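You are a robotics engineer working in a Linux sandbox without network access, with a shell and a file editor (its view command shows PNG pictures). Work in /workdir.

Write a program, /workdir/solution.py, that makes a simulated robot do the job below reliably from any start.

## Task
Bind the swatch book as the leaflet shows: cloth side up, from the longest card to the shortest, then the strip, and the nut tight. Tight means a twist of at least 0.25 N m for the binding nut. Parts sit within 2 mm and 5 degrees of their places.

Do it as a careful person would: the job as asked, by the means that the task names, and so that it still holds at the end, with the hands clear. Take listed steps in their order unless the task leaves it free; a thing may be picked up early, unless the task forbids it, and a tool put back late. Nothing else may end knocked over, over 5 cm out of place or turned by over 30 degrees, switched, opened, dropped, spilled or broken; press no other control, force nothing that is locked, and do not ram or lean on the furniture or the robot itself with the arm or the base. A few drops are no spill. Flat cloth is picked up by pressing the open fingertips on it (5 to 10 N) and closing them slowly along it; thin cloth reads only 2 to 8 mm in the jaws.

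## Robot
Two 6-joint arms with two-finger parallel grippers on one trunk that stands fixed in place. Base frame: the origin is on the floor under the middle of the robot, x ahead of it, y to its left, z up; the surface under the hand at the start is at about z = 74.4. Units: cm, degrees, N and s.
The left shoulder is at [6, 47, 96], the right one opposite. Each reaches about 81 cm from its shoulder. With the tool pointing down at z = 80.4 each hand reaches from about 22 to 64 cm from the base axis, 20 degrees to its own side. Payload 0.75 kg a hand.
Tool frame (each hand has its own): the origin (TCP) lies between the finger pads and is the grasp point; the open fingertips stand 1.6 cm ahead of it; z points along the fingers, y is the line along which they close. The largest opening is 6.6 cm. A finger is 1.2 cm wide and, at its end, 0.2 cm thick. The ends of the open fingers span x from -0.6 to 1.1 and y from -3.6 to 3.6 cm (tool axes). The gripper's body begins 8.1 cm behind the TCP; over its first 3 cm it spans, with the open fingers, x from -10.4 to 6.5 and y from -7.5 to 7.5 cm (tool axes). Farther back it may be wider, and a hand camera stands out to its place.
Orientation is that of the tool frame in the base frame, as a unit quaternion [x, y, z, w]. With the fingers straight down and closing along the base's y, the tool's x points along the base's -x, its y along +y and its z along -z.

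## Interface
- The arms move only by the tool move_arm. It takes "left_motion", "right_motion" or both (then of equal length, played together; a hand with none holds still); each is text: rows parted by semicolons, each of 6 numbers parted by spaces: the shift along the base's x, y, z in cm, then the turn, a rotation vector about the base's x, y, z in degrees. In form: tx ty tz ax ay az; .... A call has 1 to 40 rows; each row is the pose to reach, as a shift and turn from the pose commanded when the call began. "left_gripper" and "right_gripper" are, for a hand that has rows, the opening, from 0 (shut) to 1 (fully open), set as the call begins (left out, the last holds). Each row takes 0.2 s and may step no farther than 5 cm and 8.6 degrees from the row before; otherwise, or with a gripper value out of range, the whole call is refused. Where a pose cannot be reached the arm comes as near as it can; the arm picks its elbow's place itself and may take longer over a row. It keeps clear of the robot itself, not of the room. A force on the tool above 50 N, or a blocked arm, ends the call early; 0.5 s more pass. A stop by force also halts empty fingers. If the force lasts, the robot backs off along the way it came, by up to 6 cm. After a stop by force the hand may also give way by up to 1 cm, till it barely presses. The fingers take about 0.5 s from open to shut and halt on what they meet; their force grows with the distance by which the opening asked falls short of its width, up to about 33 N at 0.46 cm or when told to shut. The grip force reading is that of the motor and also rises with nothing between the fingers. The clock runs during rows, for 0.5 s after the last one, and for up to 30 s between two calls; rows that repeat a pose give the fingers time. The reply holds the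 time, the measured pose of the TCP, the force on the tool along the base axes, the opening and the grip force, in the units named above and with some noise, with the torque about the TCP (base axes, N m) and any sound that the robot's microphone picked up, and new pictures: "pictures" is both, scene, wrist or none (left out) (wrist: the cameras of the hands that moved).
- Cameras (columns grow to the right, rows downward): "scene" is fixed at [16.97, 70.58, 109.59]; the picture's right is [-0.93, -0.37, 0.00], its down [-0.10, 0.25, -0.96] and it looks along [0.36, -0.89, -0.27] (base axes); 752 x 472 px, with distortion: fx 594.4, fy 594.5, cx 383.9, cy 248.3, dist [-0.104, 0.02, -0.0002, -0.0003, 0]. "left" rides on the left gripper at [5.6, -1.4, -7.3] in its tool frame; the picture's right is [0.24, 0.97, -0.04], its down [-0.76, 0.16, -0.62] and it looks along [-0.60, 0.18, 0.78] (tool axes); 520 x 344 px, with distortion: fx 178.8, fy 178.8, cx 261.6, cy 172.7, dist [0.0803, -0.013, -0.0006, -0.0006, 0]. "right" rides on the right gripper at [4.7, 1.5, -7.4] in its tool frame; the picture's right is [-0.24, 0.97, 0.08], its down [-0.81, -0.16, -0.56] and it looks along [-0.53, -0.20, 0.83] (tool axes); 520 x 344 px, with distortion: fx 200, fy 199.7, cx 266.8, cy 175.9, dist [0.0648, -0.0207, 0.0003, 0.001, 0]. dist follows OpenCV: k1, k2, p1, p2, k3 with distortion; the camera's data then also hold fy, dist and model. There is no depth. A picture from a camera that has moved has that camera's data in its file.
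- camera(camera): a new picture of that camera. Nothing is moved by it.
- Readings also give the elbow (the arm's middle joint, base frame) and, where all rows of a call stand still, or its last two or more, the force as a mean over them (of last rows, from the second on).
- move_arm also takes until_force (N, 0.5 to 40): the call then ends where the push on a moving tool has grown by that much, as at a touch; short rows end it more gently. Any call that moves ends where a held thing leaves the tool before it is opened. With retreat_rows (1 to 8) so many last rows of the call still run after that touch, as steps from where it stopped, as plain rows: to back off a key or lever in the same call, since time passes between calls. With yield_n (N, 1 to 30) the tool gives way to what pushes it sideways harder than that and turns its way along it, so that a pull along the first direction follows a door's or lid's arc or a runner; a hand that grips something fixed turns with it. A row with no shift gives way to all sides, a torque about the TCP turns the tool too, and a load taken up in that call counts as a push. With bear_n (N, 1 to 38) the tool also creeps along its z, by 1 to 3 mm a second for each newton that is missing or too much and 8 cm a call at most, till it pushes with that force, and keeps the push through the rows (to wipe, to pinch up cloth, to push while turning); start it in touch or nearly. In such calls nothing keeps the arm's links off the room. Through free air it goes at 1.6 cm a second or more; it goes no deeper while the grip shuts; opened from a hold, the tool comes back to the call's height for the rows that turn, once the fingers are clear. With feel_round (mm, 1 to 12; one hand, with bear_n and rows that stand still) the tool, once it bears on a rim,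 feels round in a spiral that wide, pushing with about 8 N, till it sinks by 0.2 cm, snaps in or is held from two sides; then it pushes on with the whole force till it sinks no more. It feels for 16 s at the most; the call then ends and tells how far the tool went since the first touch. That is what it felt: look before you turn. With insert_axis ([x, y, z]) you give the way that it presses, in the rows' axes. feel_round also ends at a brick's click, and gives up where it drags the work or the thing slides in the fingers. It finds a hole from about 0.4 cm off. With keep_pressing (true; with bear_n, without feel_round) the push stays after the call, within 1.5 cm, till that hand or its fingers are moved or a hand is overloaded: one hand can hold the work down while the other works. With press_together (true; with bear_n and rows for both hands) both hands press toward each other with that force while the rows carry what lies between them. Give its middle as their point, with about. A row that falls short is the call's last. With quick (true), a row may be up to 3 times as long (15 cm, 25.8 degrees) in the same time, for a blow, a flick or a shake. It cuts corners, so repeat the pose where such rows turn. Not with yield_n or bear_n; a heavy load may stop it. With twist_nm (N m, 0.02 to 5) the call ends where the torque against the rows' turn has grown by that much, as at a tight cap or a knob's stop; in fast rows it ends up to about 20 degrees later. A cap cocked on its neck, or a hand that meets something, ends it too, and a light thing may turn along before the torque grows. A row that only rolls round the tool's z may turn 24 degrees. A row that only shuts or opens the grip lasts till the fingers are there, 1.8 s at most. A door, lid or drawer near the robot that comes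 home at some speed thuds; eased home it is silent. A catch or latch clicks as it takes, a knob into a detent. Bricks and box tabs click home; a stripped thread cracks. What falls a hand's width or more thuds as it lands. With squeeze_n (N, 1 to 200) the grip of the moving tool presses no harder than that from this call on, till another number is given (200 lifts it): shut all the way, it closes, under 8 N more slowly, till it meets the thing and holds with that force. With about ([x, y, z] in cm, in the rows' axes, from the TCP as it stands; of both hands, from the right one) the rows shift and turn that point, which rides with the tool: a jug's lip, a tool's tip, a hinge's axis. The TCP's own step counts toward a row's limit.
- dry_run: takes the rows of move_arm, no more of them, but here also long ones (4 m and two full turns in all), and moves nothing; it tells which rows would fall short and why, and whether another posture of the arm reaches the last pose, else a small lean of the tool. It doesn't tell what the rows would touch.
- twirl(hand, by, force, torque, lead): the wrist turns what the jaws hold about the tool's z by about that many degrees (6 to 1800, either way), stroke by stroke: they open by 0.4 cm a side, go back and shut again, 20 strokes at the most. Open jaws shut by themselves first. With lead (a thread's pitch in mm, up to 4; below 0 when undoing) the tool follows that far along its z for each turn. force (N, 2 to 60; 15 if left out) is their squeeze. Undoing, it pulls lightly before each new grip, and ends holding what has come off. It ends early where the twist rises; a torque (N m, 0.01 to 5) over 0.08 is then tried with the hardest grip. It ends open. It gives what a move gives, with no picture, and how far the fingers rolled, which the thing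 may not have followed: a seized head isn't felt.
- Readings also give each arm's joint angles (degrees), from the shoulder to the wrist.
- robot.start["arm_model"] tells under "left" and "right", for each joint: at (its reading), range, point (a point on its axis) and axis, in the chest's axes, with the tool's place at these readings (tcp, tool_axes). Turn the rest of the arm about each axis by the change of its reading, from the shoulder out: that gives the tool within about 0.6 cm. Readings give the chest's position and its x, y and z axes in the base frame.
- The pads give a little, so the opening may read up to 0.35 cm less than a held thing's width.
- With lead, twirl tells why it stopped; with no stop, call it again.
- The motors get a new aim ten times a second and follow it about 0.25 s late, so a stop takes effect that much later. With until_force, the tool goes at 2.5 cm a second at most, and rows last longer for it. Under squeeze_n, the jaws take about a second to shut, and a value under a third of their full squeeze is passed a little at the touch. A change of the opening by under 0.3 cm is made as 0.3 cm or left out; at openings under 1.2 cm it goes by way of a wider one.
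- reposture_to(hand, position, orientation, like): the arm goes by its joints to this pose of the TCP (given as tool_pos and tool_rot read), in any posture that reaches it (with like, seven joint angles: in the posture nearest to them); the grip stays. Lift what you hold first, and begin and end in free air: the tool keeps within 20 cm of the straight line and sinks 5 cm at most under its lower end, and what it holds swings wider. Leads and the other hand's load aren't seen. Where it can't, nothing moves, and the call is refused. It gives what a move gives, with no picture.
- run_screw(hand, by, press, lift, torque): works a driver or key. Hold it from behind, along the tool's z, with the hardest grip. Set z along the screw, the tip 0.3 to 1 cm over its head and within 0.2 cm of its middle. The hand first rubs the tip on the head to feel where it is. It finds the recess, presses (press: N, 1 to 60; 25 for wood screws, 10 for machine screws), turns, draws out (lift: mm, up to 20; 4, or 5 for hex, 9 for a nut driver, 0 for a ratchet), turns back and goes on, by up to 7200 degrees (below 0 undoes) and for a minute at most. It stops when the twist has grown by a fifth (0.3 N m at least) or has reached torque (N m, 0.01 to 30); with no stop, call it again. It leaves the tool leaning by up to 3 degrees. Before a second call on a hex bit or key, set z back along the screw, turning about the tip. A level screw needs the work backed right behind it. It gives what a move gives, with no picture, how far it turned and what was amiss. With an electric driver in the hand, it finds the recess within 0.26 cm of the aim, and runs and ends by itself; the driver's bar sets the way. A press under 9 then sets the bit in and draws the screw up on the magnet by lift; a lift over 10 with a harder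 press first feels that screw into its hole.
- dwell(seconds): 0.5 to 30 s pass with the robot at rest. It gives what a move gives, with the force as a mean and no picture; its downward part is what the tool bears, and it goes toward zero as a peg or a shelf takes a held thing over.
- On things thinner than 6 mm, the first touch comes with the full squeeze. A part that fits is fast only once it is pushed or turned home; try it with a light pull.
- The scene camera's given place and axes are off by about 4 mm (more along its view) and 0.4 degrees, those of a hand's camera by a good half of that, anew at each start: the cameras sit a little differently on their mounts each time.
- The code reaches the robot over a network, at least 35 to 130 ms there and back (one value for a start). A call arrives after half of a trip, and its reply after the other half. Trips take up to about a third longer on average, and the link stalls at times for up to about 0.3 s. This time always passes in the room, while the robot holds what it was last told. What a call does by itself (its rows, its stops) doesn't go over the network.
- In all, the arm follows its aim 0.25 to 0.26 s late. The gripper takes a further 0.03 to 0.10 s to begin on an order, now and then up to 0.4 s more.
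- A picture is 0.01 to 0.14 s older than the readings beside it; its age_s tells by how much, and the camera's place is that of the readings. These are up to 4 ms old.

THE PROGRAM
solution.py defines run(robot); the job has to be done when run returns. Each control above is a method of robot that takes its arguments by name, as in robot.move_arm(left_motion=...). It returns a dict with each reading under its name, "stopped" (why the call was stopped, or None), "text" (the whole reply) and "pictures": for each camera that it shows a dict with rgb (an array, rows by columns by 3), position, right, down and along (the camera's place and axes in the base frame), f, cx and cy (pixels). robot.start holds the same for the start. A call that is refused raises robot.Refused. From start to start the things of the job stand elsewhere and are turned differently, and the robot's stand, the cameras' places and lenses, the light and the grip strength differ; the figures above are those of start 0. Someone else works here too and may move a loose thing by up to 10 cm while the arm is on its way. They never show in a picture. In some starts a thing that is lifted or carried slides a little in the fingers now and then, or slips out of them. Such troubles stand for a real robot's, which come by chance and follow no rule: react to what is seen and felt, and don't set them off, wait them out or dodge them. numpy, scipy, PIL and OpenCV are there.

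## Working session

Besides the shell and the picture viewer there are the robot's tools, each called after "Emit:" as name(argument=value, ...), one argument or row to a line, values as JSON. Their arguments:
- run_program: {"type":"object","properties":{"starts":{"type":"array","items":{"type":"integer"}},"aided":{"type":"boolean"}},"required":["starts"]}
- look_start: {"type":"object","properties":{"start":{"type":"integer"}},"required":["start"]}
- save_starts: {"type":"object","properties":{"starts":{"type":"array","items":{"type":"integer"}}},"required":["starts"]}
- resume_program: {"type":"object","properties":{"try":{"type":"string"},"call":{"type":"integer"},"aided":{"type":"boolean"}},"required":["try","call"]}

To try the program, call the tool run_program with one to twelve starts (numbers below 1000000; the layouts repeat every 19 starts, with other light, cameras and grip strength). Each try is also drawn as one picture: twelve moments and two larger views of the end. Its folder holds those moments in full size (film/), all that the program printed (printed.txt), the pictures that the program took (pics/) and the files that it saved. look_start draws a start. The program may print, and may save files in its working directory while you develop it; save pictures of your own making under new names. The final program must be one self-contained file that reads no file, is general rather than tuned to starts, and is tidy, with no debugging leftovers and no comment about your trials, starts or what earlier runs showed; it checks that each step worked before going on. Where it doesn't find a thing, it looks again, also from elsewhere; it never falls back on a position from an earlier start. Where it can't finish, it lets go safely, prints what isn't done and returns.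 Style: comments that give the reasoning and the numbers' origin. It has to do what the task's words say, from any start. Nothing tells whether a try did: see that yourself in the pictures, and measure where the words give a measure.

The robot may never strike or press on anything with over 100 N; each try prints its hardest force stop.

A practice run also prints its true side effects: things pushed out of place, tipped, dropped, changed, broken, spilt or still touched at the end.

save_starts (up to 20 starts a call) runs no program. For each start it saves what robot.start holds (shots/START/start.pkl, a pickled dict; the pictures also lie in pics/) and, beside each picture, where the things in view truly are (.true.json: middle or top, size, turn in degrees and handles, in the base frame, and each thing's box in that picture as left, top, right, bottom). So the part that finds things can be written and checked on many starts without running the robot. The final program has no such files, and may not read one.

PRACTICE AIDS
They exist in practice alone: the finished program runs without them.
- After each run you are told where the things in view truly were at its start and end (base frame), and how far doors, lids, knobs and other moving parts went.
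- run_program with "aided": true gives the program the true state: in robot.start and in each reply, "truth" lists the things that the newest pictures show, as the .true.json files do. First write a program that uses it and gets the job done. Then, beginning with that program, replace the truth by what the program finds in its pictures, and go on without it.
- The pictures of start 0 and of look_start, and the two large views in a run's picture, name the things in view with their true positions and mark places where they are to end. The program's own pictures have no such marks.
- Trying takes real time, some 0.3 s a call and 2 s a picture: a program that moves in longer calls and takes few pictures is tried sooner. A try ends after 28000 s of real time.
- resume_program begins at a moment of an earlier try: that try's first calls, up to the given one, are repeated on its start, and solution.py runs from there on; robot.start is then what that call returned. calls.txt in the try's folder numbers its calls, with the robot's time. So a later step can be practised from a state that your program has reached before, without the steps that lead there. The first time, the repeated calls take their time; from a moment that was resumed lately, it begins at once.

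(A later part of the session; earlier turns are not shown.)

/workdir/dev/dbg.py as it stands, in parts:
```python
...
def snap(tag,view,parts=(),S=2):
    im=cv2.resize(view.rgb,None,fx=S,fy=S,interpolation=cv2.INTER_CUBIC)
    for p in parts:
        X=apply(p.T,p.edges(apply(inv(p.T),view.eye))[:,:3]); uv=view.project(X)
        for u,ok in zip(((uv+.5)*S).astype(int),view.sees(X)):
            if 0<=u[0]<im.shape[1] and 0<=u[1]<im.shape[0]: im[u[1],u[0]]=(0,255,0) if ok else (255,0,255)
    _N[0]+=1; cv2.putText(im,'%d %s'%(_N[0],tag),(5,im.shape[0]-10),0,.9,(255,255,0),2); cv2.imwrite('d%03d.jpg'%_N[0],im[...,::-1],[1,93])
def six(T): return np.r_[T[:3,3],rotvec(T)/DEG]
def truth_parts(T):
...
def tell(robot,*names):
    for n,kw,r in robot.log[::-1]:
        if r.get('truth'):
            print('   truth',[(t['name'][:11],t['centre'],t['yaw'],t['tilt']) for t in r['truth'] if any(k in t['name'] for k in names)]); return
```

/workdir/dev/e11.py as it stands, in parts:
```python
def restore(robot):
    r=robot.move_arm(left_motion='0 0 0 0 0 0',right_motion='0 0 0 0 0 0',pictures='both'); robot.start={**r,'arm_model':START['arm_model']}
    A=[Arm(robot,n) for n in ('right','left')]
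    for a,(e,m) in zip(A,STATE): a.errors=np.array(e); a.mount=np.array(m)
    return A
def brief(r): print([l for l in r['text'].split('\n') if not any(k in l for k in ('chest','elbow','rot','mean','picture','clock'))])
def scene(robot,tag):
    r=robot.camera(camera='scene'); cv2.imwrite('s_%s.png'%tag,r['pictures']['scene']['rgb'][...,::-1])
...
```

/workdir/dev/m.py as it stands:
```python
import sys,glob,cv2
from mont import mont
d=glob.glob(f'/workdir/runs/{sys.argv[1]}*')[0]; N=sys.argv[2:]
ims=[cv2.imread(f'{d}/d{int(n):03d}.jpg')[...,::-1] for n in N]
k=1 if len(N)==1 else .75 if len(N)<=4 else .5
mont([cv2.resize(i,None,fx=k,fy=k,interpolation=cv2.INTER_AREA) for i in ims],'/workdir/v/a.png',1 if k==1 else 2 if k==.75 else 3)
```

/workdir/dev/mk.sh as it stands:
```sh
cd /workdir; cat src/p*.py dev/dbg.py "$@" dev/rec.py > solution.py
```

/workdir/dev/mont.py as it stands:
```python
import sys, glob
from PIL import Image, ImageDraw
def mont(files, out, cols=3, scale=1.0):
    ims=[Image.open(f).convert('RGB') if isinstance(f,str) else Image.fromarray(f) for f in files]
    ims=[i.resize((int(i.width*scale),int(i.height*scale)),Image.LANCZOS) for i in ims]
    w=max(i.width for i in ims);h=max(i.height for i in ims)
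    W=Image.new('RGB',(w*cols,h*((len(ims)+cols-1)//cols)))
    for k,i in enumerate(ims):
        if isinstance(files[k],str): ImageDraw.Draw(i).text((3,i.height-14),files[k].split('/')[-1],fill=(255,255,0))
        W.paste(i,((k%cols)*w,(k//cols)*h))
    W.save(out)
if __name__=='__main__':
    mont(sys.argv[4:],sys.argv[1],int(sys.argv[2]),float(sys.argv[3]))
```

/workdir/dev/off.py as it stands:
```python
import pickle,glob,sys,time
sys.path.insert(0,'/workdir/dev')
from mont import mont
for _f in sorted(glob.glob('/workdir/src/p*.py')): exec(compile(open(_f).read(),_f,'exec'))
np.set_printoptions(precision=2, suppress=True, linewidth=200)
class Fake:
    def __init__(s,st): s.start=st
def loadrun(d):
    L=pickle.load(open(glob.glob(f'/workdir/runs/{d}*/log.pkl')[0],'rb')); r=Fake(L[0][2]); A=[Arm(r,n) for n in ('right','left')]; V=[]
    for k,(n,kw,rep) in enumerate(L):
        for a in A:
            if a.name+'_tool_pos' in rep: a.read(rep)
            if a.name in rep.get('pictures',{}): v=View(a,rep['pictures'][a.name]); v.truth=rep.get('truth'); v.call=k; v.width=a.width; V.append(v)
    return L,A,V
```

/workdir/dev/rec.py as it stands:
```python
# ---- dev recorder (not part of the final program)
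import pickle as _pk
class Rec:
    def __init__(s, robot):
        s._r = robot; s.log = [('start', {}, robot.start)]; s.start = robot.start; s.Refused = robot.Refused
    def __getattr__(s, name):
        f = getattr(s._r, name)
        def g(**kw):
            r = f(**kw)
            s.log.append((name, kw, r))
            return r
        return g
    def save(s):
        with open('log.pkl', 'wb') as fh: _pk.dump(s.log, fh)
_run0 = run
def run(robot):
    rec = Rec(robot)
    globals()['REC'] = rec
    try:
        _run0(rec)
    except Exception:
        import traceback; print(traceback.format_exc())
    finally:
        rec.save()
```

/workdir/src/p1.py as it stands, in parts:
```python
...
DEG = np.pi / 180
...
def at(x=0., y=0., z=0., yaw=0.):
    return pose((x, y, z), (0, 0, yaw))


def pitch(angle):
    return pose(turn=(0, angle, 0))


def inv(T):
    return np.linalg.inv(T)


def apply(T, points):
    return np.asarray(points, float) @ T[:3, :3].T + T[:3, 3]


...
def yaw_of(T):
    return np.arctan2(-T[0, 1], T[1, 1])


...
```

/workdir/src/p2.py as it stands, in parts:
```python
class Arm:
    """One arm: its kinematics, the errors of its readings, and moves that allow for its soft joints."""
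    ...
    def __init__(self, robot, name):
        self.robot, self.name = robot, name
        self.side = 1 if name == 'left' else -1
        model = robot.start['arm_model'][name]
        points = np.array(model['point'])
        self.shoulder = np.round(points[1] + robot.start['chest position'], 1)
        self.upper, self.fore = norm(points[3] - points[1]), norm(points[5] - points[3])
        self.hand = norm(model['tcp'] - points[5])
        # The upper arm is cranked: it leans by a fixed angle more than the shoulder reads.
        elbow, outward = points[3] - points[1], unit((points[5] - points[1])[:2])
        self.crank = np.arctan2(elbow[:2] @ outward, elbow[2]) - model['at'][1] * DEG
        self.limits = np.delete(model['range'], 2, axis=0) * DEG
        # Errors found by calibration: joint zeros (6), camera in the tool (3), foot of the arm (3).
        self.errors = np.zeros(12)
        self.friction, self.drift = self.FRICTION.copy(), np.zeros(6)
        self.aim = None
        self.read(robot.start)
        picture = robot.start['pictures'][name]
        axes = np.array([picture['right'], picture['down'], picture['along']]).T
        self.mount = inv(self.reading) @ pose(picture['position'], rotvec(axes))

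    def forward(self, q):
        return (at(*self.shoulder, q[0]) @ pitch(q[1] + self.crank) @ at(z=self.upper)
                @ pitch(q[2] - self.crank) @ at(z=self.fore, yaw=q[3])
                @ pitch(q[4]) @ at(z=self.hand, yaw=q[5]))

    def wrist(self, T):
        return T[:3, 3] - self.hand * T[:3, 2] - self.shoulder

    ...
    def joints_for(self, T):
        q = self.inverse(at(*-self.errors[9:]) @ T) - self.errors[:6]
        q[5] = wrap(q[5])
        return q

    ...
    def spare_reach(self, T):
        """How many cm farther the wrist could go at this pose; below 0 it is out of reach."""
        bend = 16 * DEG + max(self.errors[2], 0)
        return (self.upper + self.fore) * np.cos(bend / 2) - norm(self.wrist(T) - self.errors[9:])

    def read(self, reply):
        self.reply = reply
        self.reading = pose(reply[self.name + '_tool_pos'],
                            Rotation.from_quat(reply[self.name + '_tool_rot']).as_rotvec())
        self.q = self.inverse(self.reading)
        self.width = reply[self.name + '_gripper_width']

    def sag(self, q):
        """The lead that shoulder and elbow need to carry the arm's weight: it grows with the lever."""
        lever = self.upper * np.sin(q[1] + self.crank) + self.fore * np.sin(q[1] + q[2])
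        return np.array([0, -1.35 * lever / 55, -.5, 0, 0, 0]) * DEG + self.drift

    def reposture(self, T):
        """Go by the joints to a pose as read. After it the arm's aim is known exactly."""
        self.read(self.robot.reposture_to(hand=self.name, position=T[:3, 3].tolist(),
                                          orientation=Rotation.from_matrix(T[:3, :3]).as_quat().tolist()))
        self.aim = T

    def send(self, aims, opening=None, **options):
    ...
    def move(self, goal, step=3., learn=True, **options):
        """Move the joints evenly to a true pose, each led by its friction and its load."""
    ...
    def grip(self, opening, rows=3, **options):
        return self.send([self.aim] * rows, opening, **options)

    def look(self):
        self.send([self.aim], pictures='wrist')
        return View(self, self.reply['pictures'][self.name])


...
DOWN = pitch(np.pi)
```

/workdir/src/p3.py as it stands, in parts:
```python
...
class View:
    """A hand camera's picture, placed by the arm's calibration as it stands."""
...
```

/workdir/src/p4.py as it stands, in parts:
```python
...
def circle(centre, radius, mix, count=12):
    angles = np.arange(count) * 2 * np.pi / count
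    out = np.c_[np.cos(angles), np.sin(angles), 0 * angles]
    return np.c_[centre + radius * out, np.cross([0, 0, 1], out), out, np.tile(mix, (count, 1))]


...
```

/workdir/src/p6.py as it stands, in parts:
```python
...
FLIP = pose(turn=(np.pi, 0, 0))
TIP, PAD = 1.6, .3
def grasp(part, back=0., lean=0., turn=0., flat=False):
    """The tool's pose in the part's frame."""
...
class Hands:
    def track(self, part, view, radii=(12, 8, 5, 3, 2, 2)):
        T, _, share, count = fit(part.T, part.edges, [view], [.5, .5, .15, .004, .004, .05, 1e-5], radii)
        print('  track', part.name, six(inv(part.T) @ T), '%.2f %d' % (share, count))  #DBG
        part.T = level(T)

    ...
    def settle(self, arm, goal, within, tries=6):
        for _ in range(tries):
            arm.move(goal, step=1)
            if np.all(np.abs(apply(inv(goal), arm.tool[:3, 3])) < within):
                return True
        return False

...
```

Emit:
resume_program(
  try="014_start32",
  call=281,
  aided=true,
)

```text
start 32: the program ran to its end; ended at 608 s after 72 calls; force stops 0; side effects: swatch strip is still touched; swatch nut is still touched; picture: runs/015_start32/film.png
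truly, at the start (base frame, cm): swatch book back middle [41.9, -0.2, 76.6], turned 111.0 degrees; green satin swatch middle [53.2, 24.8, 76.3], turned 84.0 degrees; cream cotton swatch middle [43.5, -16.0, 76.3], turned 126.0 degrees; red satin swatch middle [55.2, 14.5, 76.3], turned 85.0 degrees; grey wool swatch middle [39.0, 15.9, 76.3], turned 92.0 degrees; purple lining swatch middle [57.3, -7.5, 76.3], turned 116.0 degrees; black crepe swatch middle [36.8, 25.4, 76.3], turned 102.0 degrees; binding strip middle [59.2, -17.6, 76.6], turned -147.0 degrees; binding nut middle [31.4, -16.5, 75.3], turned -176.0 degrees; card rest middle [47.5, 19.8, 75.4], turned -94.0 degrees; card rest middle [51.7, -16.4, 75.4], turned -60.0 degrees; nozzle slider middle [34.7, 41.4, 76.0], turned -84.0 degrees; jar lid middle [46.9, 44.7, 75.9], turned -44.0 degrees; puffer bulb middle [53.0, 47.8, 77.5], turned -109.0 degrees; chalk jar middle [42.5, 50.4, 77.1], turned -54.0 degrees; orange tray middle [43.0, -40.1, 75.9], turned -92.0 degrees
truly, at the end (base frame, cm): swatch book back middle [41.3, -0.3, 76.6], turned 88.0 degrees; green satin swatch middle [41.0, -0.2, 75.3], turned 88.0 degrees; cream cotton swatch middle [40.1, -0.3, 75.5], turned 88.0 degrees; red satin swatch middle [39.1, -0.3, 75.8], turned 88.0 degrees; grey wool swatch middle [38.2, -0.2, 76.1], turned 88.0 degrees; purple lining swatch middle [37.3, -0.2, 76.4], turned 88.0 degrees; black crepe swatch middle [36.3, -0.1, 76.6], turned 88.0 degrees; binding strip middle [34.5, 0.0, 77.2], turned -92.0 degrees; binding nut middle [34.5, 0.0, 78.7], turned 66.0 degrees; card rest middle [47.5, 19.8, 75.4], turned -94.0 degrees; card rest middle [51.7, -16.4, 75.4], turned -60.0 degrees; nozzle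 slider middle [34.7, 41.4, 76.0], turned -84.0 degrees; chalk jar middle [42.5, 50.4, 77.1], turned -54.0 degrees; jar lid middle [46.9, 44.7, 75.9], turned -44.0 degrees; puffer bulb middle [53.0, 47.8, 77.5], turned -109.0 degrees; hem marker foot middle [40.6, 61.7, 77.2], turned -30.0 degrees
.92', 'left_finger_force: 0.1', 'left_joint angles: [36.0, -22.6, 0.0, 132.3, 0.2, 70.5, 35.6]', 'right_tool_pos: [34.53, 1.17, 79.54]', 'right_force: [1.5, 3.6, 0.4]', 'right_wrist_torque: [0.01, -0.07, 0.25]', 'right_gripper_width: 2.26', 'right_finger_force: 12.4', 'right_joint angles: [59.5, 52.4, 0.0, 57.1, -0.3, 69.6, 174.9]', 'fingers rolled: 93.0', 'strokes: 5', 'stopped: the arm has no room for the strokes']
   truth [('swatch book', [41.5, 0.5, 76.6], 87.0, 0), ('binding nut', [34.7, 0.9, 78.7], 95.0, 0)]
['left_tool_pos: [23.87, 33.94, 95.89]', 'left_force: [0.0, -1.1, 1.7]', 'left_wrist_torque: [-0.1, -0.05, -0.04]', 'left_gripper_width: 5.92', 'left_finger_force: 0.1', 'left_joint angles: [36.0, -22.6, 0.0, 132.3, 0.2, 70.5, 35.6]', 'right_tool_pos: [34.52, 0.84, 79.56]', 'right_force: [-2.1, -2.2, -0.3]', 'right_wrist_torque: [0.05, -0.05, 0.11]', 'right_gripper_width: 2.26', 'right_finger_force: 12.7', 'right_joint angles: [59.0, 52.4, 0.0, 57.1, 0.6, 70.3, 174.9]', 'fingers rolled: 2.0', 'strokes: 3', 'stopped: the arm has no room for the strokes']
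   truth [('swatch book', [41.6, 0.5, 76.6], 87.0, 0), ('binding nut', [34.8, 0.8, 78.7], 95.0, 0)]
['left_tool_pos: [23.87, 33.95, 95.89]', 'left_force: [-0.1, -1.5, 2.3]', 'left_wrist_torque: [-0.1, -0.01, -0.04]', 'left_gripper_width: 5.92', 'left_finger_force: 0.1', 'left_joint angles: [36.0, -22.6, 0.0, 132.3, 0.2, 70.5, 35.6]', 'right_tool_pos: [34.41, 0.71, 79.29]', 'right_force: [-1.9, -1.2, 0.3]', 'right_wrist_torque: [0.01, -0.28, 0.13]', 'right_gripper_width: 2.26', 'right_finger_force: 12.5', 'right_joint angles: [58.5, 52.3, 0.0, 57.9, 2.0, 69.8, 174.9]', 'fingers rolled: 3.0', 'strokes: 3', 'stopped: the arm has no room for the strokes']
   truth [('swatch book', [41.4, 0.3, 76.6], 88.0, 0), ('binding nut', [34.6, 0.6, 78.7], 95.0, 0)]
['left_tool_pos: [23.87, 33.95, 95.89]', 'left_force: [0.5, -0.7, 2.8]', 'left_wrist_torque: [-0.12, 0.0, -0.02]', 'left_gripper_width: 5.92', 'left_finger_force: 0.0', 'left_joint angles: [36.0, -22.6, 0.0, 132.3, 0.2, 70.5, 35.6]', 'right_tool_pos: [34.45, 0.41, 79.01]', 'right_force: [-3.1, -6.4, 0.6]', 'right_wrist_torque: [0.14, -0.05, 0.12]', 'right_gripper_width: 2.37', 'right_finger_force: 12.4', 'right_joint angles: [58.2, 52.3, 0.0, 58.5, 2.5, 69.5, 145.1]', 'fingers rolled: 3.0', 'strokes: 3', 'stopped: the arm has no room for the strokes']
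   truth [('swatch book', [41.3, -0.3, 76.6], 88.0, 0), ('binding nut', [34.5, 0.0, 78.7], 66.0, 0)]
```

```bash
cd /workdir && head -60 runs/015_start32/printed.txt | cut -c1-200; cd dev; python m.py 015 2 5 7 9 10 13
```

```text
3.3774755630339044 [29.35 56.41 52.91 -0.76 57.77 -7.46]
[(np.float64(1.4828784260893286), array([ 61.78,  60.21,  41.28,  -7.52,  88.14, 149.07])), (np.float64(8.602438587585688), array([ 57.31,  42.98,  75.16,   6.55,  51.13, -40.65]))]
  track strip [ 0.13  0.05 -0.06  0.01  0.    0.01] 0.94 93
  track strip [ 0.03  0.01 -0.02  0.01  0.01  0.26] 0.95 95
  track strip [ 0.03  0.01  0.    0.01  0.01 -0.08] 0.95 94
  err [ 0.01 -0.01  0.03 -0.    0.3   0.03] [-12.2, -7.4, 2.1]
  hand [ 0.36  0.04  1.02  9.47  9.64 89.71] 0.84 60 2.37
   truth [('binding str', [58.8, -17.7, 83.2], -147.0, 1)]
  hand [ 0.37  0.05  1.    9.64  9.75 89.79] 0.94 67 2.37
  track back [ 0.17 -0.06  0.06  0.04  0.01 -0.15] 0.78 138
  hand [ 0.38  0.05  1.    9.52  9.53 89.75] 0.98 70 2.37
  track back [0.04 0.   0.03 0.05 0.02 0.08] 0.92 157
  hand [ 0.4   0.07  0.92 10.   10.44 90.13] 0.95 68 2.37
  track back [ 0.02  0.01  0.02  0.05  0.02 -0.06] 0.90 151
  peck [-0.05 -0.08 -0.07] [-0.9, -2.2, 7.2]
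  hand [ 0.39  0.05  0.96  9.66 10.04 89.85] 0.95 68 2.37
  track back [ 0.01 -0.01  0.02  0.05  0.02  0.01] 0.90 150
  hand [ 0.41  0.07  0.89 10.03 10.89 90.27] 0.99 71 2.37
  track back [-0.03 -0.03  0.01  0.05  0.01 -0.1 ] 0.91 149
  peck [-0.09 -0.11 -0.05] [0.6, -0.1, 7.1]
  hand [ 0.39  0.05  0.95  9.58 10.33 89.93] 0.97 70 2.37
  track back [ 0.01  0.01 -0.01  0.05  0.   -0.09] 0.89 150
  hand [ 0.41  0.07  0.9   9.78 10.91 90.21] 0.98 70 2.37
  track back [-0.03 -0.02 -0.01  0.05 -0.    0.01] 0.90 150
  peck [ 0.07  0.06 -0.78] [-0.4, 0.2, 1.2]
  hand [ 0.42  0.08  0.87  9.87 11.32 90.35] 0.91 65 2.37
  track back [ 0.04 -0.    0.01  0.04  0.    0.07] 0.93 145
  down -0.030011374929086454
  track back [-0.1  -0.15 -0.01  0.04  0.01 -0.49] 0.84 167
  track strip [ 0.    0.06  0.04  0.01 -0.01  0.5 ] 0.99 98
   truth [('swatch book', [41.1, 0.0, 76.6], 89.0, 0), ('binding str', [34.3, 0.0, 77.2], -90.0, 0)]
  track nut [ 0.19 -0.03 -0.07  0.    0.   -0.  ] 0.85 41
  track nut [-0.06  0.03 -0.07  0.    0.    0.  ] 0.68 32
  track nut [-0.04  0.06 -0.04  0.    0.    0.  ] 0.64 30
  err [ 0.04 -0.01  0.08  0.09  0.11  0.14] [0.0, 1.3, 3.7]
  hand [ 0.    0.04  0.44  0.15 -0.23  0.09] 0.72 20 2.22
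   truth [('binding nut', [31.4, -16.5, 82.4], -175.0, 0)]
  hand [ 0.    0.03  0.44  0.15 -0.23  0.09] 0.91 26 2.22
  track back [-0.03 -0.05 -0.09 -0.01 -0.11  0.06] 0.90 109
  hand [ 0.01  0.03  0.43  0.15 -0.23  0.09] 0.79 22 2.22
  track back [-0.03  0.   -0.02 -0.   -0.06  0.02] 0.86 89
  hand [-0.    0.07  0.42  0.15 -0.23  0.09] 0.81 23 2.22
  track back [ 0.02  0.01  0.01  0.   -0.06 -0.14] 0.94 88
  peck [ 0.06  0.19 -0.25] [-7.8, -13.4, 6.6]
  peck [-0.03  0.03 -0.7 ] [-8.1, -15.3, 3.9]
  hand [ 0.02  0.04  0.41  0.15 -0.23  0.09] 0.89 25 2.22
  track back [ 0.07  0.06 -0.02 -0.   -0.11  0.3 ] 0.94 87
   truth [('swatch book', [41.0, 0.0, 76.6], 89.0, 0), ('binding nut', [34.2, 0.0, 78.7], -176.0, 0)]
64
['left_tool_pos: [23.88, 33.94, 95.9]', 'left_force: [0.6, 0.4, 2.6]', 'left_wrist_torque: [-0.11, -0.03, -0.03]', 'left_gripper_width: 5.92', 'left_finger_force: 0.1', 'left_joint angles: [36.0, -22.
   truth [('swatch book', [41.5, 0.5, 76.6], 87.0, 0), ('binding nut', [34.7, 0.9, 78.7], 95.0, 0)]
['left_tool_pos: [23.87, 33.94, 95.89]', 'left_force: [0.0, -1.1, 1.7]', 'left_wrist_torque: [-0.1, -0.05, -0.04]', 'left_gripper_width: 5.92', 'left_finger_force: 0.1', 'left_joint angles: [36.0, -22
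   truth [('swatch book', [41.6, 0.5, 76.6], 87.0, 0), ('binding nut', [34.8, 0.8, 78.7], 95.0, 0)]
['left_tool_pos: [23.87, 33.95, 95.89]', 'left_force: [-0.1, -1.5, 2.3]', 'left_wrist_torque: [-0.1, -0.01, -0.04]', 'left_gripper_width: 5.92', 'left_finger_force: 0.1', 'left_joint angles: [36.0, -2
   truth [('swatch book', [41.4, 0.3, 76.6], 88.0, 0), ('binding nut', [34.6, 0.6, 78.7], 95.0, 0)]
['left_tool_pos: [23.87, 33.95, 95.89]', 'left_force: [0.5, -0.7, 2.8]', 'left_wrist_torque: [-0.12, 0.0, -0.02]', 'left_gripper_width: 5.92', 'left_finger_force: 0.0', 'left_joint angles: [36.0, -22.
   truth [('swatch book', [41.3, -0.3, 76.6], 88.0, 0), ('binding nut', [34.5, 0.0, 78.7], 66.0, 0)]
```

View /workdir/v/a.png

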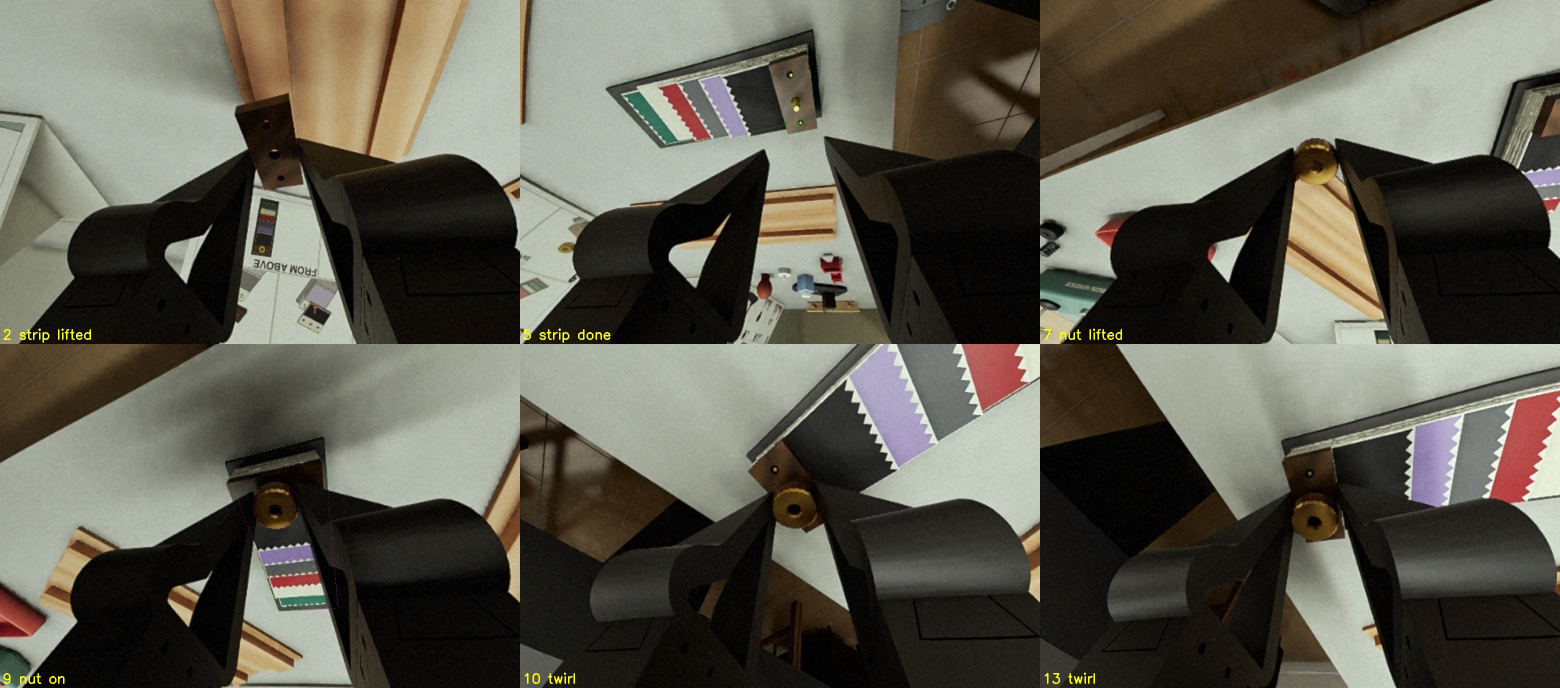

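```bash
cd /workdir && cat > dev/e12.py <<'E'
def run(robot):
    A=[Arm(robot,n) for n in ('right','left')]
    park=lambda a:at(24,34*a.side,96)@DOWN
    for a in A: a.reposture(park(a))
    a=A[1]
    for yaw,op in ((0,6.6),(90,6.6),(90,2.5),(90,0),(-90,0),(-150,0)):
        a.move(at(36,25,88,(yaw+22)*DEG)@DOWN,opening=op); a.send([a.aim]*2,pictures='scene')
    a.move(at(38,28,95,112*DEG)@pitch(100*DEG),opening=2.5); a.send([a.aim]*2,pictures='scene')
E
sh dev/mk.sh dev/e12.py
```

```text
(no output)
```

Emit:
run_program(
  starts=[32],
  aided=true,
)

```text
start 32: the program ran to its end; ended at 36 s after 18 calls; force stops 0; side effects: none; picture: runs/016_start32/film.png
truly, at the start (base frame, cm): swatch book back middle [41.9, -0.2, 76.6], turned 111.0 degrees; green satin swatch middle [53.2, 24.8, 76.3], turned 84.0 degrees; cream cotton swatch middle [43.5, -16.0, 76.3], turned 126.0 degrees; red satin swatch middle [55.2, 14.5, 76.3], turned 85.0 degrees; grey wool swatch middle [39.0, 15.9, 76.3], turned 92.0 degrees; purple lining swatch middle [57.3, -7.5, 76.3], turned 116.0 degrees; black crepe swatch middle [36.8, 25.4, 76.3], turned 102.0 degrees; binding strip middle [59.2, -17.6, 76.6], turned -147.0 degrees; binding nut middle [31.4, -16.5, 75.3], turned -176.0 degrees; card rest middle [47.5, 19.8, 75.4], turned -94.0 degrees; card rest middle [51.7, -16.4, 75.4], turned -60.0 degrees; nozzle slider middle [34.7, 41.4, 76.0], turned -84.0 degrees; jar lid middle [46.9, 44.7, 75.9], turned -44.0 degrees; puffer bulb middle [53.0, 47.8, 77.5], turned -109.0 degrees; chalk jar middle [42.5, 50.4, 77.1], turned -54.0 degrees; orange tray middle [43.0, -40.1, 75.9], turned -92.0 degrees
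truly, at the end (base frame, cm): swatch book back middle [41.9, -0.2, 76.6], turned 111.0 degrees; green satin swatch middle [53.2, 24.8, 76.3], turned 84.0 degrees; cream cotton swatch middle [43.5, -16.0, 76.3], turned 126.0 degrees; red satin swatch middle [55.2, 14.5, 76.3], turned 85.0 degrees; grey wool swatch middle [39.0, 15.9, 76.3], turned 92.0 degrees; purple lining swatch middle [57.3, -7.5, 76.3], turned 116.0 degrees; black crepe swatch middle [36.8, 25.4, 76.3], turned 102.0 degrees; binding strip middle [59.2, -17.6, 76.6], turned -147.0 degrees; binding nut middle [31.4, -16.5, 75.3], turned -176.0 degrees; card rest middle [47.5, 19.8, 75.4], turned -94.0 degrees; nozzle slider middle [34.7, 41.4, 76.0], turned -84.0 degrees; jar lid middle [46.9, 44.7, 75.9], turned -44.0 degrees; chalk jar middle [42.5, 50.4, 77.1], turned -54.0 degrees; puffer bulb middle [53.0, 47.8, 77.5], turned -109.0 degrees; orange tray middle [43.0, -40.1, 75.9], turned -92.0 degrees; hem marker foot middle [40.6, 61.7, 77.2], turned -30.0 degrees
```

```bash
cd /workdir/dev && cat > a15.py <<'E'
from off import *
L,A,V=loadrun('016'); a=A[1]; ims=[]
for n,kw,r in L[1:]:
    p=r.get('pictures',{}).get('scene')
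    if p is None: continue
    a.read(r); R=np.array([p['right'],p['down'],p['along']]); K=np.array([[p['f'],0,p['cx']],[0,p['fy'],p['cy']],[0,0,1]])
    T=a.reading; eye=apply(inv(T),p['position']); ax=0 if abs(eye[0])<abs(eye[1]) else 1
    u,z=np.meshgrid(np.arange(-14,14,1/14),np.arange(-28,4,1/14)); P=np.zeros(u.shape+(3,)); P[...,ax]=u; P[...,2]=z
    if abs(eye[2])>35: P[...,0]=u;P[...,1]=z+12;P[...,2]=-10
    X=apply(T,P.reshape(-1,3)); uv=cv2.projectPoints((X-p['position'])@R.T,np.zeros(3),np.zeros(3),K,np.array(p['dist'],float))[0].reshape(u.shape+(2,)).astype(np.float32)
    im=cv2.remap((255*(p['rgb']/255.)**.55).astype(np.uint8),uv,None,cv2.INTER_CUBIC)
    for g in range(-14,15,2):
        for h in range(-28,5,2): cv2.circle(im,((g+14)*14,(h+28)*14),2 if g%10==0 and h%10==0 else 1,(255,0,0) if g%10==0 or h%10==0 else (0,255,0),-1)
    cv2.putText(im,'xy'[ax]+' w%.1f eye %s'%(a.width,eye.round()),(4,16),0,.5,(0,0,255)); ims.append(im)
mont(ims,'/workdir/v/a.png',4)
E
python a15.py
```

```text
(no output)
```

View /workdir/v/a.png

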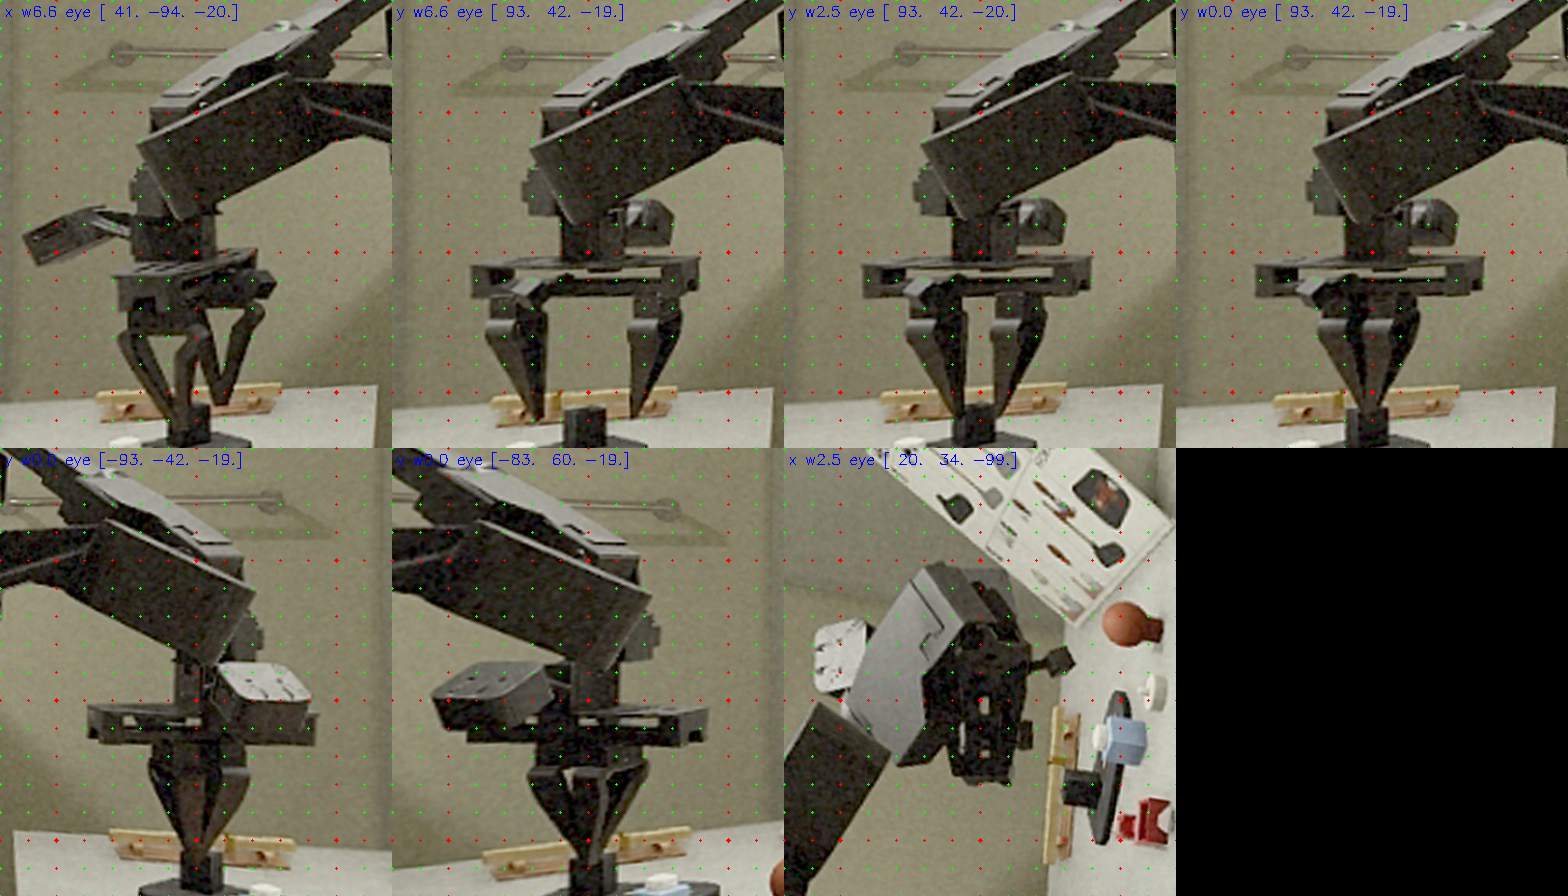

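```bash
cd /workdir; tail -12 runs/015_start32/calls.txt; python - <<'E'
s=open('/workdir/dev/e11.py').read()
head=s[:s.index('def run')]
open('/workdir/dev/res.py','w').write(head)
E
cat > dev/e13.py <<'E'
def run(robot):
    A=restore(robot); a,b=A
    park=lambda a:at(24,34*a.side,96)@DOWN
    b.reposture(park(b)); a.aim=a.forward(a.q+a.sag(a.q))
    parts=truth_parts(robot.start['truth']); back=parts['back']; s=back.scale; nut=parts['nut']
    J=Hands(); J.back=back
    a.grip(3.6); a.move(at(z=6)@a.tool); a.reposture(a.reading); tell(robot,'nut','back')
    v=a.look(); J.track(back,v); nut.T=at(*nut.T[:3,3],yaw_of(back.T)+150*DEG); J.track(nut,v); snap('on',v,[back,nut])
    H=back.T@at(-15*s,-2*s,.3,90*DEG)@pitch(-35*DEG)@FLIP@at(-PAD,0,-TIP)
    print(b.joints_for(H)/DEG,b.spare_reach(H),b.wrist(H)+b.shoulder)
    b.move(at(z=8)@H,opening=0); v=b.look(); snap('hold',v,[back]); b.move(at(z=.5)@H); b.move(H)
    b.send([b.aim]*5,bear_n=10,keep_pressing=True); brief(b.reply); print(six(inv(H)@b.tool)); snap('hold',View(b,robot.camera(camera='left')['pictures']['left']),[back])
    G=nut.T@grasp(nut); print(a.joints_for(G)/DEG)
    a.move(at(z=4)@G); v=a.look(); J.track(nut,v); G=nut.T@grasp(nut); a.move(at(z=1.5)@G); J.settle(a,G,(.1,.1,.1)); print(six(inv(G)@a.tool),len(robot.log)); scene(robot,'a')
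    for by in (60,150,360,720,720):
        r=robot.twirl(hand=a.name,by=by,lead=1); brief(r); print(r['clock']); a.read(r); snap('twirl',View(a,robot.camera(camera='right')['pictures']['right']));  snap('hold',View(b,robot.camera(camera='left')['pictures']['left'])); tell(robot,'nut','back')
    scene(robot,'b')
E
sh dev/mk.sh dev/st014.py dev/res.py dev/e13.py
```

```text
342 486.3 s move_arm
343 487.9 s move_arm
344 488.7 s move_arm
345 522.9 s twirl
346 523.6 s move_arm
347 552.1 s twirl
348 552.9 s move_arm
349 574.6 s twirl
350 575.4 s move_arm
351 606.9 s twirl
352 607.7 s move_arm
353 607.8 s camera
```

Emit:
resume_program(
  try="015_start32",
  call=344,
  aided=true,
)

```text
start 32: the program ran to its end; ended at 600 s after 34 calls; force stops 0; side effects: swatch green is still touched; picture: runs/017_start32/film.png
truly, at the start (base frame, cm): swatch book back middle [41.9, -0.2, 76.6], turned 111.0 degrees; green satin swatch middle [53.2, 24.8, 76.3], turned 84.0 degrees; cream cotton swatch middle [43.5, -16.0, 76.3], turned 126.0 degrees; red satin swatch middle [55.2, 14.5, 76.3], turned 85.0 degrees; grey wool swatch middle [39.0, 15.9, 76.3], turned 92.0 degrees; purple lining swatch middle [57.3, -7.5, 76.3], turned 116.0 degrees; black crepe swatch middle [36.8, 25.4, 76.3], turned 102.0 degrees; binding strip middle [59.2, -17.6, 76.6], turned -147.0 degrees; binding nut middle [31.4, -16.5, 75.3], turned -176.0 degrees; card rest middle [47.5, 19.8, 75.4], turned -94.0 degrees; card rest middle [51.7, -16.4, 75.4], turned -60.0 degrees; nozzle slider middle [34.7, 41.4, 76.0], turned -84.0 degrees; jar lid middle [46.9, 44.7, 75.9], turned -44.0 degrees; puffer bulb middle [53.0, 47.8, 77.5], turned -109.0 degrees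; chalk jar middle [42.5, 50.4, 77.1], turned -54.0 degrees; orange tray middle [43.0, -40.1, 75.9], turned -92.0 degrees
truly, at the end (base frame, cm): swatch book back middle [42.4, -2.3, 76.6], turned 95.0 degrees; green satin swatch middle [42.1, -2.6, 75.3], turned 93.0 degrees; cream cotton swatch middle [41.2, -2.6, 75.5], turned 93.0 degrees; red satin swatch middle [40.3, -2.7, 75.8], turned 93.0 degrees; grey wool swatch middle [39.3, -2.7, 76.1], turned 94.0 degrees; purple lining swatch middle [38.4, -2.8, 76.4], turned 94.0 degrees; black crepe swatch middle [37.5, -2.8, 76.7], turned 94.0 degrees; binding strip middle [35.7, -2.9, 77.2], turned -86.0 degrees; binding nut middle [35.7, -2.9, 78.6], turned -118.0 degrees; card rest middle [51.7, -16.4, 75.4], turned -60.0 degrees; card rest middle [47.5, 19.8, 75.4], turned -94.0 degrees; leaflet middle [80.1, -0.9, 87.7], turned -89.0 degrees; orange tray middle [43.0, -40.1, 75.9], turned -92.0 degrees
 0.0, 64.8, 43.0, 41.4, 99.3]', 'right_tool_pos: [34.3, -0.31, 79.33]', 'right_force: [1.6, 1.8, -0.2]', 'right_wrist_torque: [0.02, -0.09, 0.11]', 'right_gripper_width: 3.51', 'right_finger_force: 0.1', 'right_joint angles: [59.4, 49.6, 0.0, 63.2, -1.8, 66.6, 116.4]', 'fingers rolled: 150.0', 'strokes: 2']
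528.3
   truth [('swatch book', [41.6, -0.8, 76.6], 89.0, 0), ('binding nut', [34.8, -0.7, 78.7], -24.0, 0)]
['left_tool_pos: [49.45, 0.86, 76.97]', 'left_force: [-5.0, 5.3, 11.5]', 'left_still pressing with: 10', 'left_wrist_torque: [-0.15, -0.1, 0.04]', 'left_gripper_width: 0.0', 'left_finger_force: 3.3', 'left_joint angles: [38.7, 56.5, 0.0, 63.3, 43.1, 40.8, 99.6]', 'right_tool_pos: [33.56, 0.39, 77.74]', 'right_force: [-1.3, -0.7, 0.9]', 'right_wrist_torque: [0.13, 0.01, -0.02]', 'right_gripper_width: 0.0', 'right_finger_force: 20.0', 'right_joint angles: [60.0, 51.8, 0.0, 62.1, -0.6, 65.8, 84.3]', 'fingers rolled: 47.0', 'strokes: 2', 'stopped: the grip shut on nothing']
595.4
   truth [('swatch book', [42.4, -2.3, 76.6], 95.0, 0), ('binding nut', [35.7, -2.9, 78.6], -118.0, 0)]
['left_tool_pos: [49.44, 0.86, 76.97]', 'left_force: [-4.5, 4.4, 12.2]', 'left_still pressing with: 10', 'left_wrist_torque: [-0.14, -0.09, 0.04]', 'left_gripper_width: 0.0', 'left_finger_force: 3.6', 'left_joint angles: [38.7, 56.5, 0.0, 63.3, 43.1, 40.8, 99.6]', 'right_tool_pos: [33.56, 0.39, 77.74]', 'right_force: [-0.8, -0.4, 0.6]', 'right_wrist_torque: [0.09, 0.02, -0.01]', 'right_gripper_width: 0.0', 'right_finger_force: 19.9', 'right_joint angles: [60.0, 51.8, 0.0, 62.1, -0.6, 65.8, 84.3]', 'fingers rolled: 0.0', 'strokes: 0', 'stopped: the jaws are shut, and hold nothing']
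597.7
   truth [('swatch book', [42.4, -2.3, 76.6], 95.0, 0), ('binding nut', [35.7, -2.9, 78.6], -118.0, 0)]
['left_tool_pos: [49.44, 0.86, 76.97]', 'left_force: [-4.1, 4.9, 12.0]', 'left_still pressing with: 10', 'left_wrist_torque: [-0.09, -0.09, 0.05]', 'left_gripper_width: 0.0', 'left_finger_force: 3.6', 'left_joint angles: [38.7, 56.5, 0.0, 63.3, 43.1, 40.8, 99.6]', 'right_tool_pos: [33.56, 0.39, 77.74]', 'right_force: [-1.4, -0.3, 1.2]', 'right_wrist_torque: [0.11, 0.0, -0.01]', 'right_gripper_width: 0.0', 'right_finger_force: 19.6', 'right_joint angles: [60.0, 51.8, 0.0, 62.1, -0.6, 65.8, 84.3]', 'fingers rolled: 0.0', 'strokes: 0', 'stopped: the jaws are shut, and hold nothing']
599.9
   truth [('swatch book', [42.4, -2.3, 76.6], 95.0, 0), ('binding nut', [35.7, -2.9, 78.6], -118.0, 0)]
```

```bash
cd /workdir && head -22 runs/017_start32/printed.txt | cut -c1-700; cd dev; python - <<'E'
from mont import mont
import cv2
d='../runs/017_start32/'
ims=[cv2.resize(cv2.imread(d+f)[...,::-1],(520,344),interpolation=cv2.INTER_AREA) for f in ('d001.jpg','d003.jpg','s_a.png','d004.jpg','d006.jpg','d008.jpg','d007.jpg','d009.jpg','s_b.png')]
mont(ims,'../v/a.png',3)
E
```

```text
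   truth [('swatch book', [41.0, 0.0, 76.6], 89.0, 0), ('binding nut', [34.2, 0.1, 78.7], -176.0, 0)]
  track back [ 0.18  0.01  0.    0.01 -0.13  0.42] 0.92 126
  track nut [-0.14  0.02 -0.06 -0.    0.   -0.  ] 0.56 27
[-37.78  53.84  68.2  -42.27  42.03 -99.1 ] 6.736456142027066 [48.12 14.45 92.82]
['left_tool_pos: [48.59, 2.31, 76.97]', 'left_force: [-12.8, 11.1, 11.5]', 'left_still pressing with: 10', 'left_wrist_torque: [0.06, 0.05, -0.19]', 'left_gripper_width: 0.0', 'left_finger_force: 3.4', 'left_joint angles: [37.9, 54.3, 0.0, 66.9, 42.6, 42.0, 98.9]', 'right_tool_pos: [34.17, 0.26, 84.07]', 'right_force: [1.6, 1.7, 2.4]', 'right_wrist_torque: [0.06, -0.02, 0.01]', 'right_gripper_width: 3.63', 'right_finger_force: 0.1', 'right_joint angles: [59.7, 47.6, 0.0, 57.5, -1.5, 75.3, 57.3]', "left joints allow a turn about the tool's z of: [270.0, -70.0]"]
[ 0.57 -0.3   0.1   0.4   0.76  0.3 ]
[ 59.91  50.22  60.7   -1.78  68.14 -92.88]
  track nut [ 0.22  0.05 -0.11  0.    0.   -0.  ] 0.46 22
[ 0.09  0.   -0.06  0.03 -0.03  0.04] 18
['left_tool_pos: [48.89, 1.46, 76.95]', 'left_force: [-8.5, 7.9, 14.1]', 'left_still pressing with: 10', 'left_wrist_torque: [0.03, 0.08, -0.21]', 'left_gripper_width: 0.0', 'left_finger_force: 3.1', 'left_joint angles: [38.4, 55.5, 0.0, 64.9, 42.9, 41.7, 99.3]', 'right_tool_pos: [34.55, 0.24, 79.63]', 'right_force: [3.0, 5.2, 1.6]', 'right_wrist_torque: [-0.12, -0.02, 0.04]', 'right_gripper_width: 3.55', 'right_finger_force: 0.1', 'right_joint angles: [59.5, 50.5, 0.0, 60.9, -1.9, 67.8, -33.5]', 'fingers rolled: 60.0', 'strokes: 1']
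519.4
   truth [('swatch book', [41.6, -0.7, 76.6], 89.0, 0), ('binding nut', [34.8, -0.5, 78.7], 126.0, 0)]
['left_tool_pos: [48.91, 1.29, 76.94]', 'left_force: [-9.6, 8.4, 13.2]', 'left_still pressing with: 10', 'left_wrist_torque: [0.0, 0.07, -0.17]', 'left_gripper_width: 0.0', 'left_finger_force: 3.5', 'left_joint angles: [38.5, 55.6, 0.0, 64.8, 43.0, 41.4, 99.3]', 'right_tool_pos: [34.3, -0.31, 79.33]', 'right_force: [1.6, 1.8, -0.2]', 'right_wrist_torque: [0.02, -0.09, 0.11]', 'right_gripper_width: 3.51', 'right_finger_force: 0.1', 'right_joint angles: [59.4, 49.6, 0.0, 63.2, -1.8, 66.6, 116.4]', 'fingers rolled: 150.0', 'strokes: 2']
528.3
   truth [('swatch book', [41.6, -0.8, 76.6], 89.0, 0), ('binding nut', [34.8, -0.7, 78.7], -24.0, 0)]
['left_tool_pos: [49.45, 0.86, 76.97]', 'left_force: [-5.0, 5.3, 11.5]', 'left_still pressing with: 10', 'left_wrist_torque: [-0.15, -0.1, 0.04]', 'left_gripper_width: 0.0', 'left_finger_force: 3.3', 'left_joint angles: [38.7, 56.5, 0.0, 63.3, 43.1, 40.8, 99.6]', 'right_tool_pos: [33.56, 0.39, 77.74]', 'right_force: [-1.3, -0.7, 0.9]', 'right_wrist_torque: [0.13, 0.01, -0.02]', 'right_gripper_width: 0.0', 'right_finger_force: 20.0', 'right_joint angles: [60.0, 51.8, 0.0, 62.1, -0.6, 65.8, 84.3]', 'fingers rolled: 47.0', 'strokes: 2', 'stopped: the grip shut on nothing']
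595.4
   truth [('swatch book', [42.4, -2.3, 76.6], 95.0, 0), ('binding nut', [35.7, -2.9, 78.6], -118.0, 0)]
['left_tool_pos: [49.44, 0.86, 76.97]', 'left_force: [-4.5, 4.4, 12.2]', 'left_still pressing with: 10', 'left_wrist_torque: [-0.14, -0.09, 0.04]', 'left_gripper_width: 0.0', 'left_finger_force: 3.6', 'left_joint angles: [38.7, 56.5, 0.0, 63.3, 43.1, 40.8, 99.6]', 'right_tool_pos: [33.56, 0.39, 77.74]', 'right_force: [-0.8, -0.4, 0.6]', 'right_wrist_torque: [0.09, 0.02, -0.01]', 'right_gripper_width: 0.0', 'right_finger_force: 19.9', 'right_joint angles: [60.0, 51.8, 0.0, 62.1, -0.6, 65.8, 84.3]', 'fingers rolled: 0.0', 'strokes: 0', 'stopped: the jaws are shut, and hold nothing']
597.7
   truth [('swatch book', [42.4, -2.3, 76.6], 95.0, 0), ('binding nut', [35.7, -2.9, 78.6], -118.0, 0)]
['left_tool_pos: [49.44, 0.86, 76.97]', 'left_force: [-4.1, 4.9, 12.0]', 'left_still pressing with: 10', 'left_wrist_torque: [-0.09, -0.09, 0.05]', 'left_gripper_width: 0.0', 'left_finger_force: 3.6', 'left_joint angles: [38.7, 56.5, 0.0, 63.3, 43.1, 40.8, 99.6]', 'right_tool_pos: [33.56, 0.39, 77.74]', 'right_force: [-1.4, -0.3, 1.2]', 'right_wrist_torque: [0.11, 0.0, -0.01]', 'right_gripper_width: 0.0', 'right_finger_force: 19.6', 'right_joint angles: [60.0, 51.8, 0.0, 62.1, -0.6, 65.8, 84.3]', 'fingers rolled: 0.0', 'strokes: 0', 'stopped: the jaws are shut, and hold nothing']
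```

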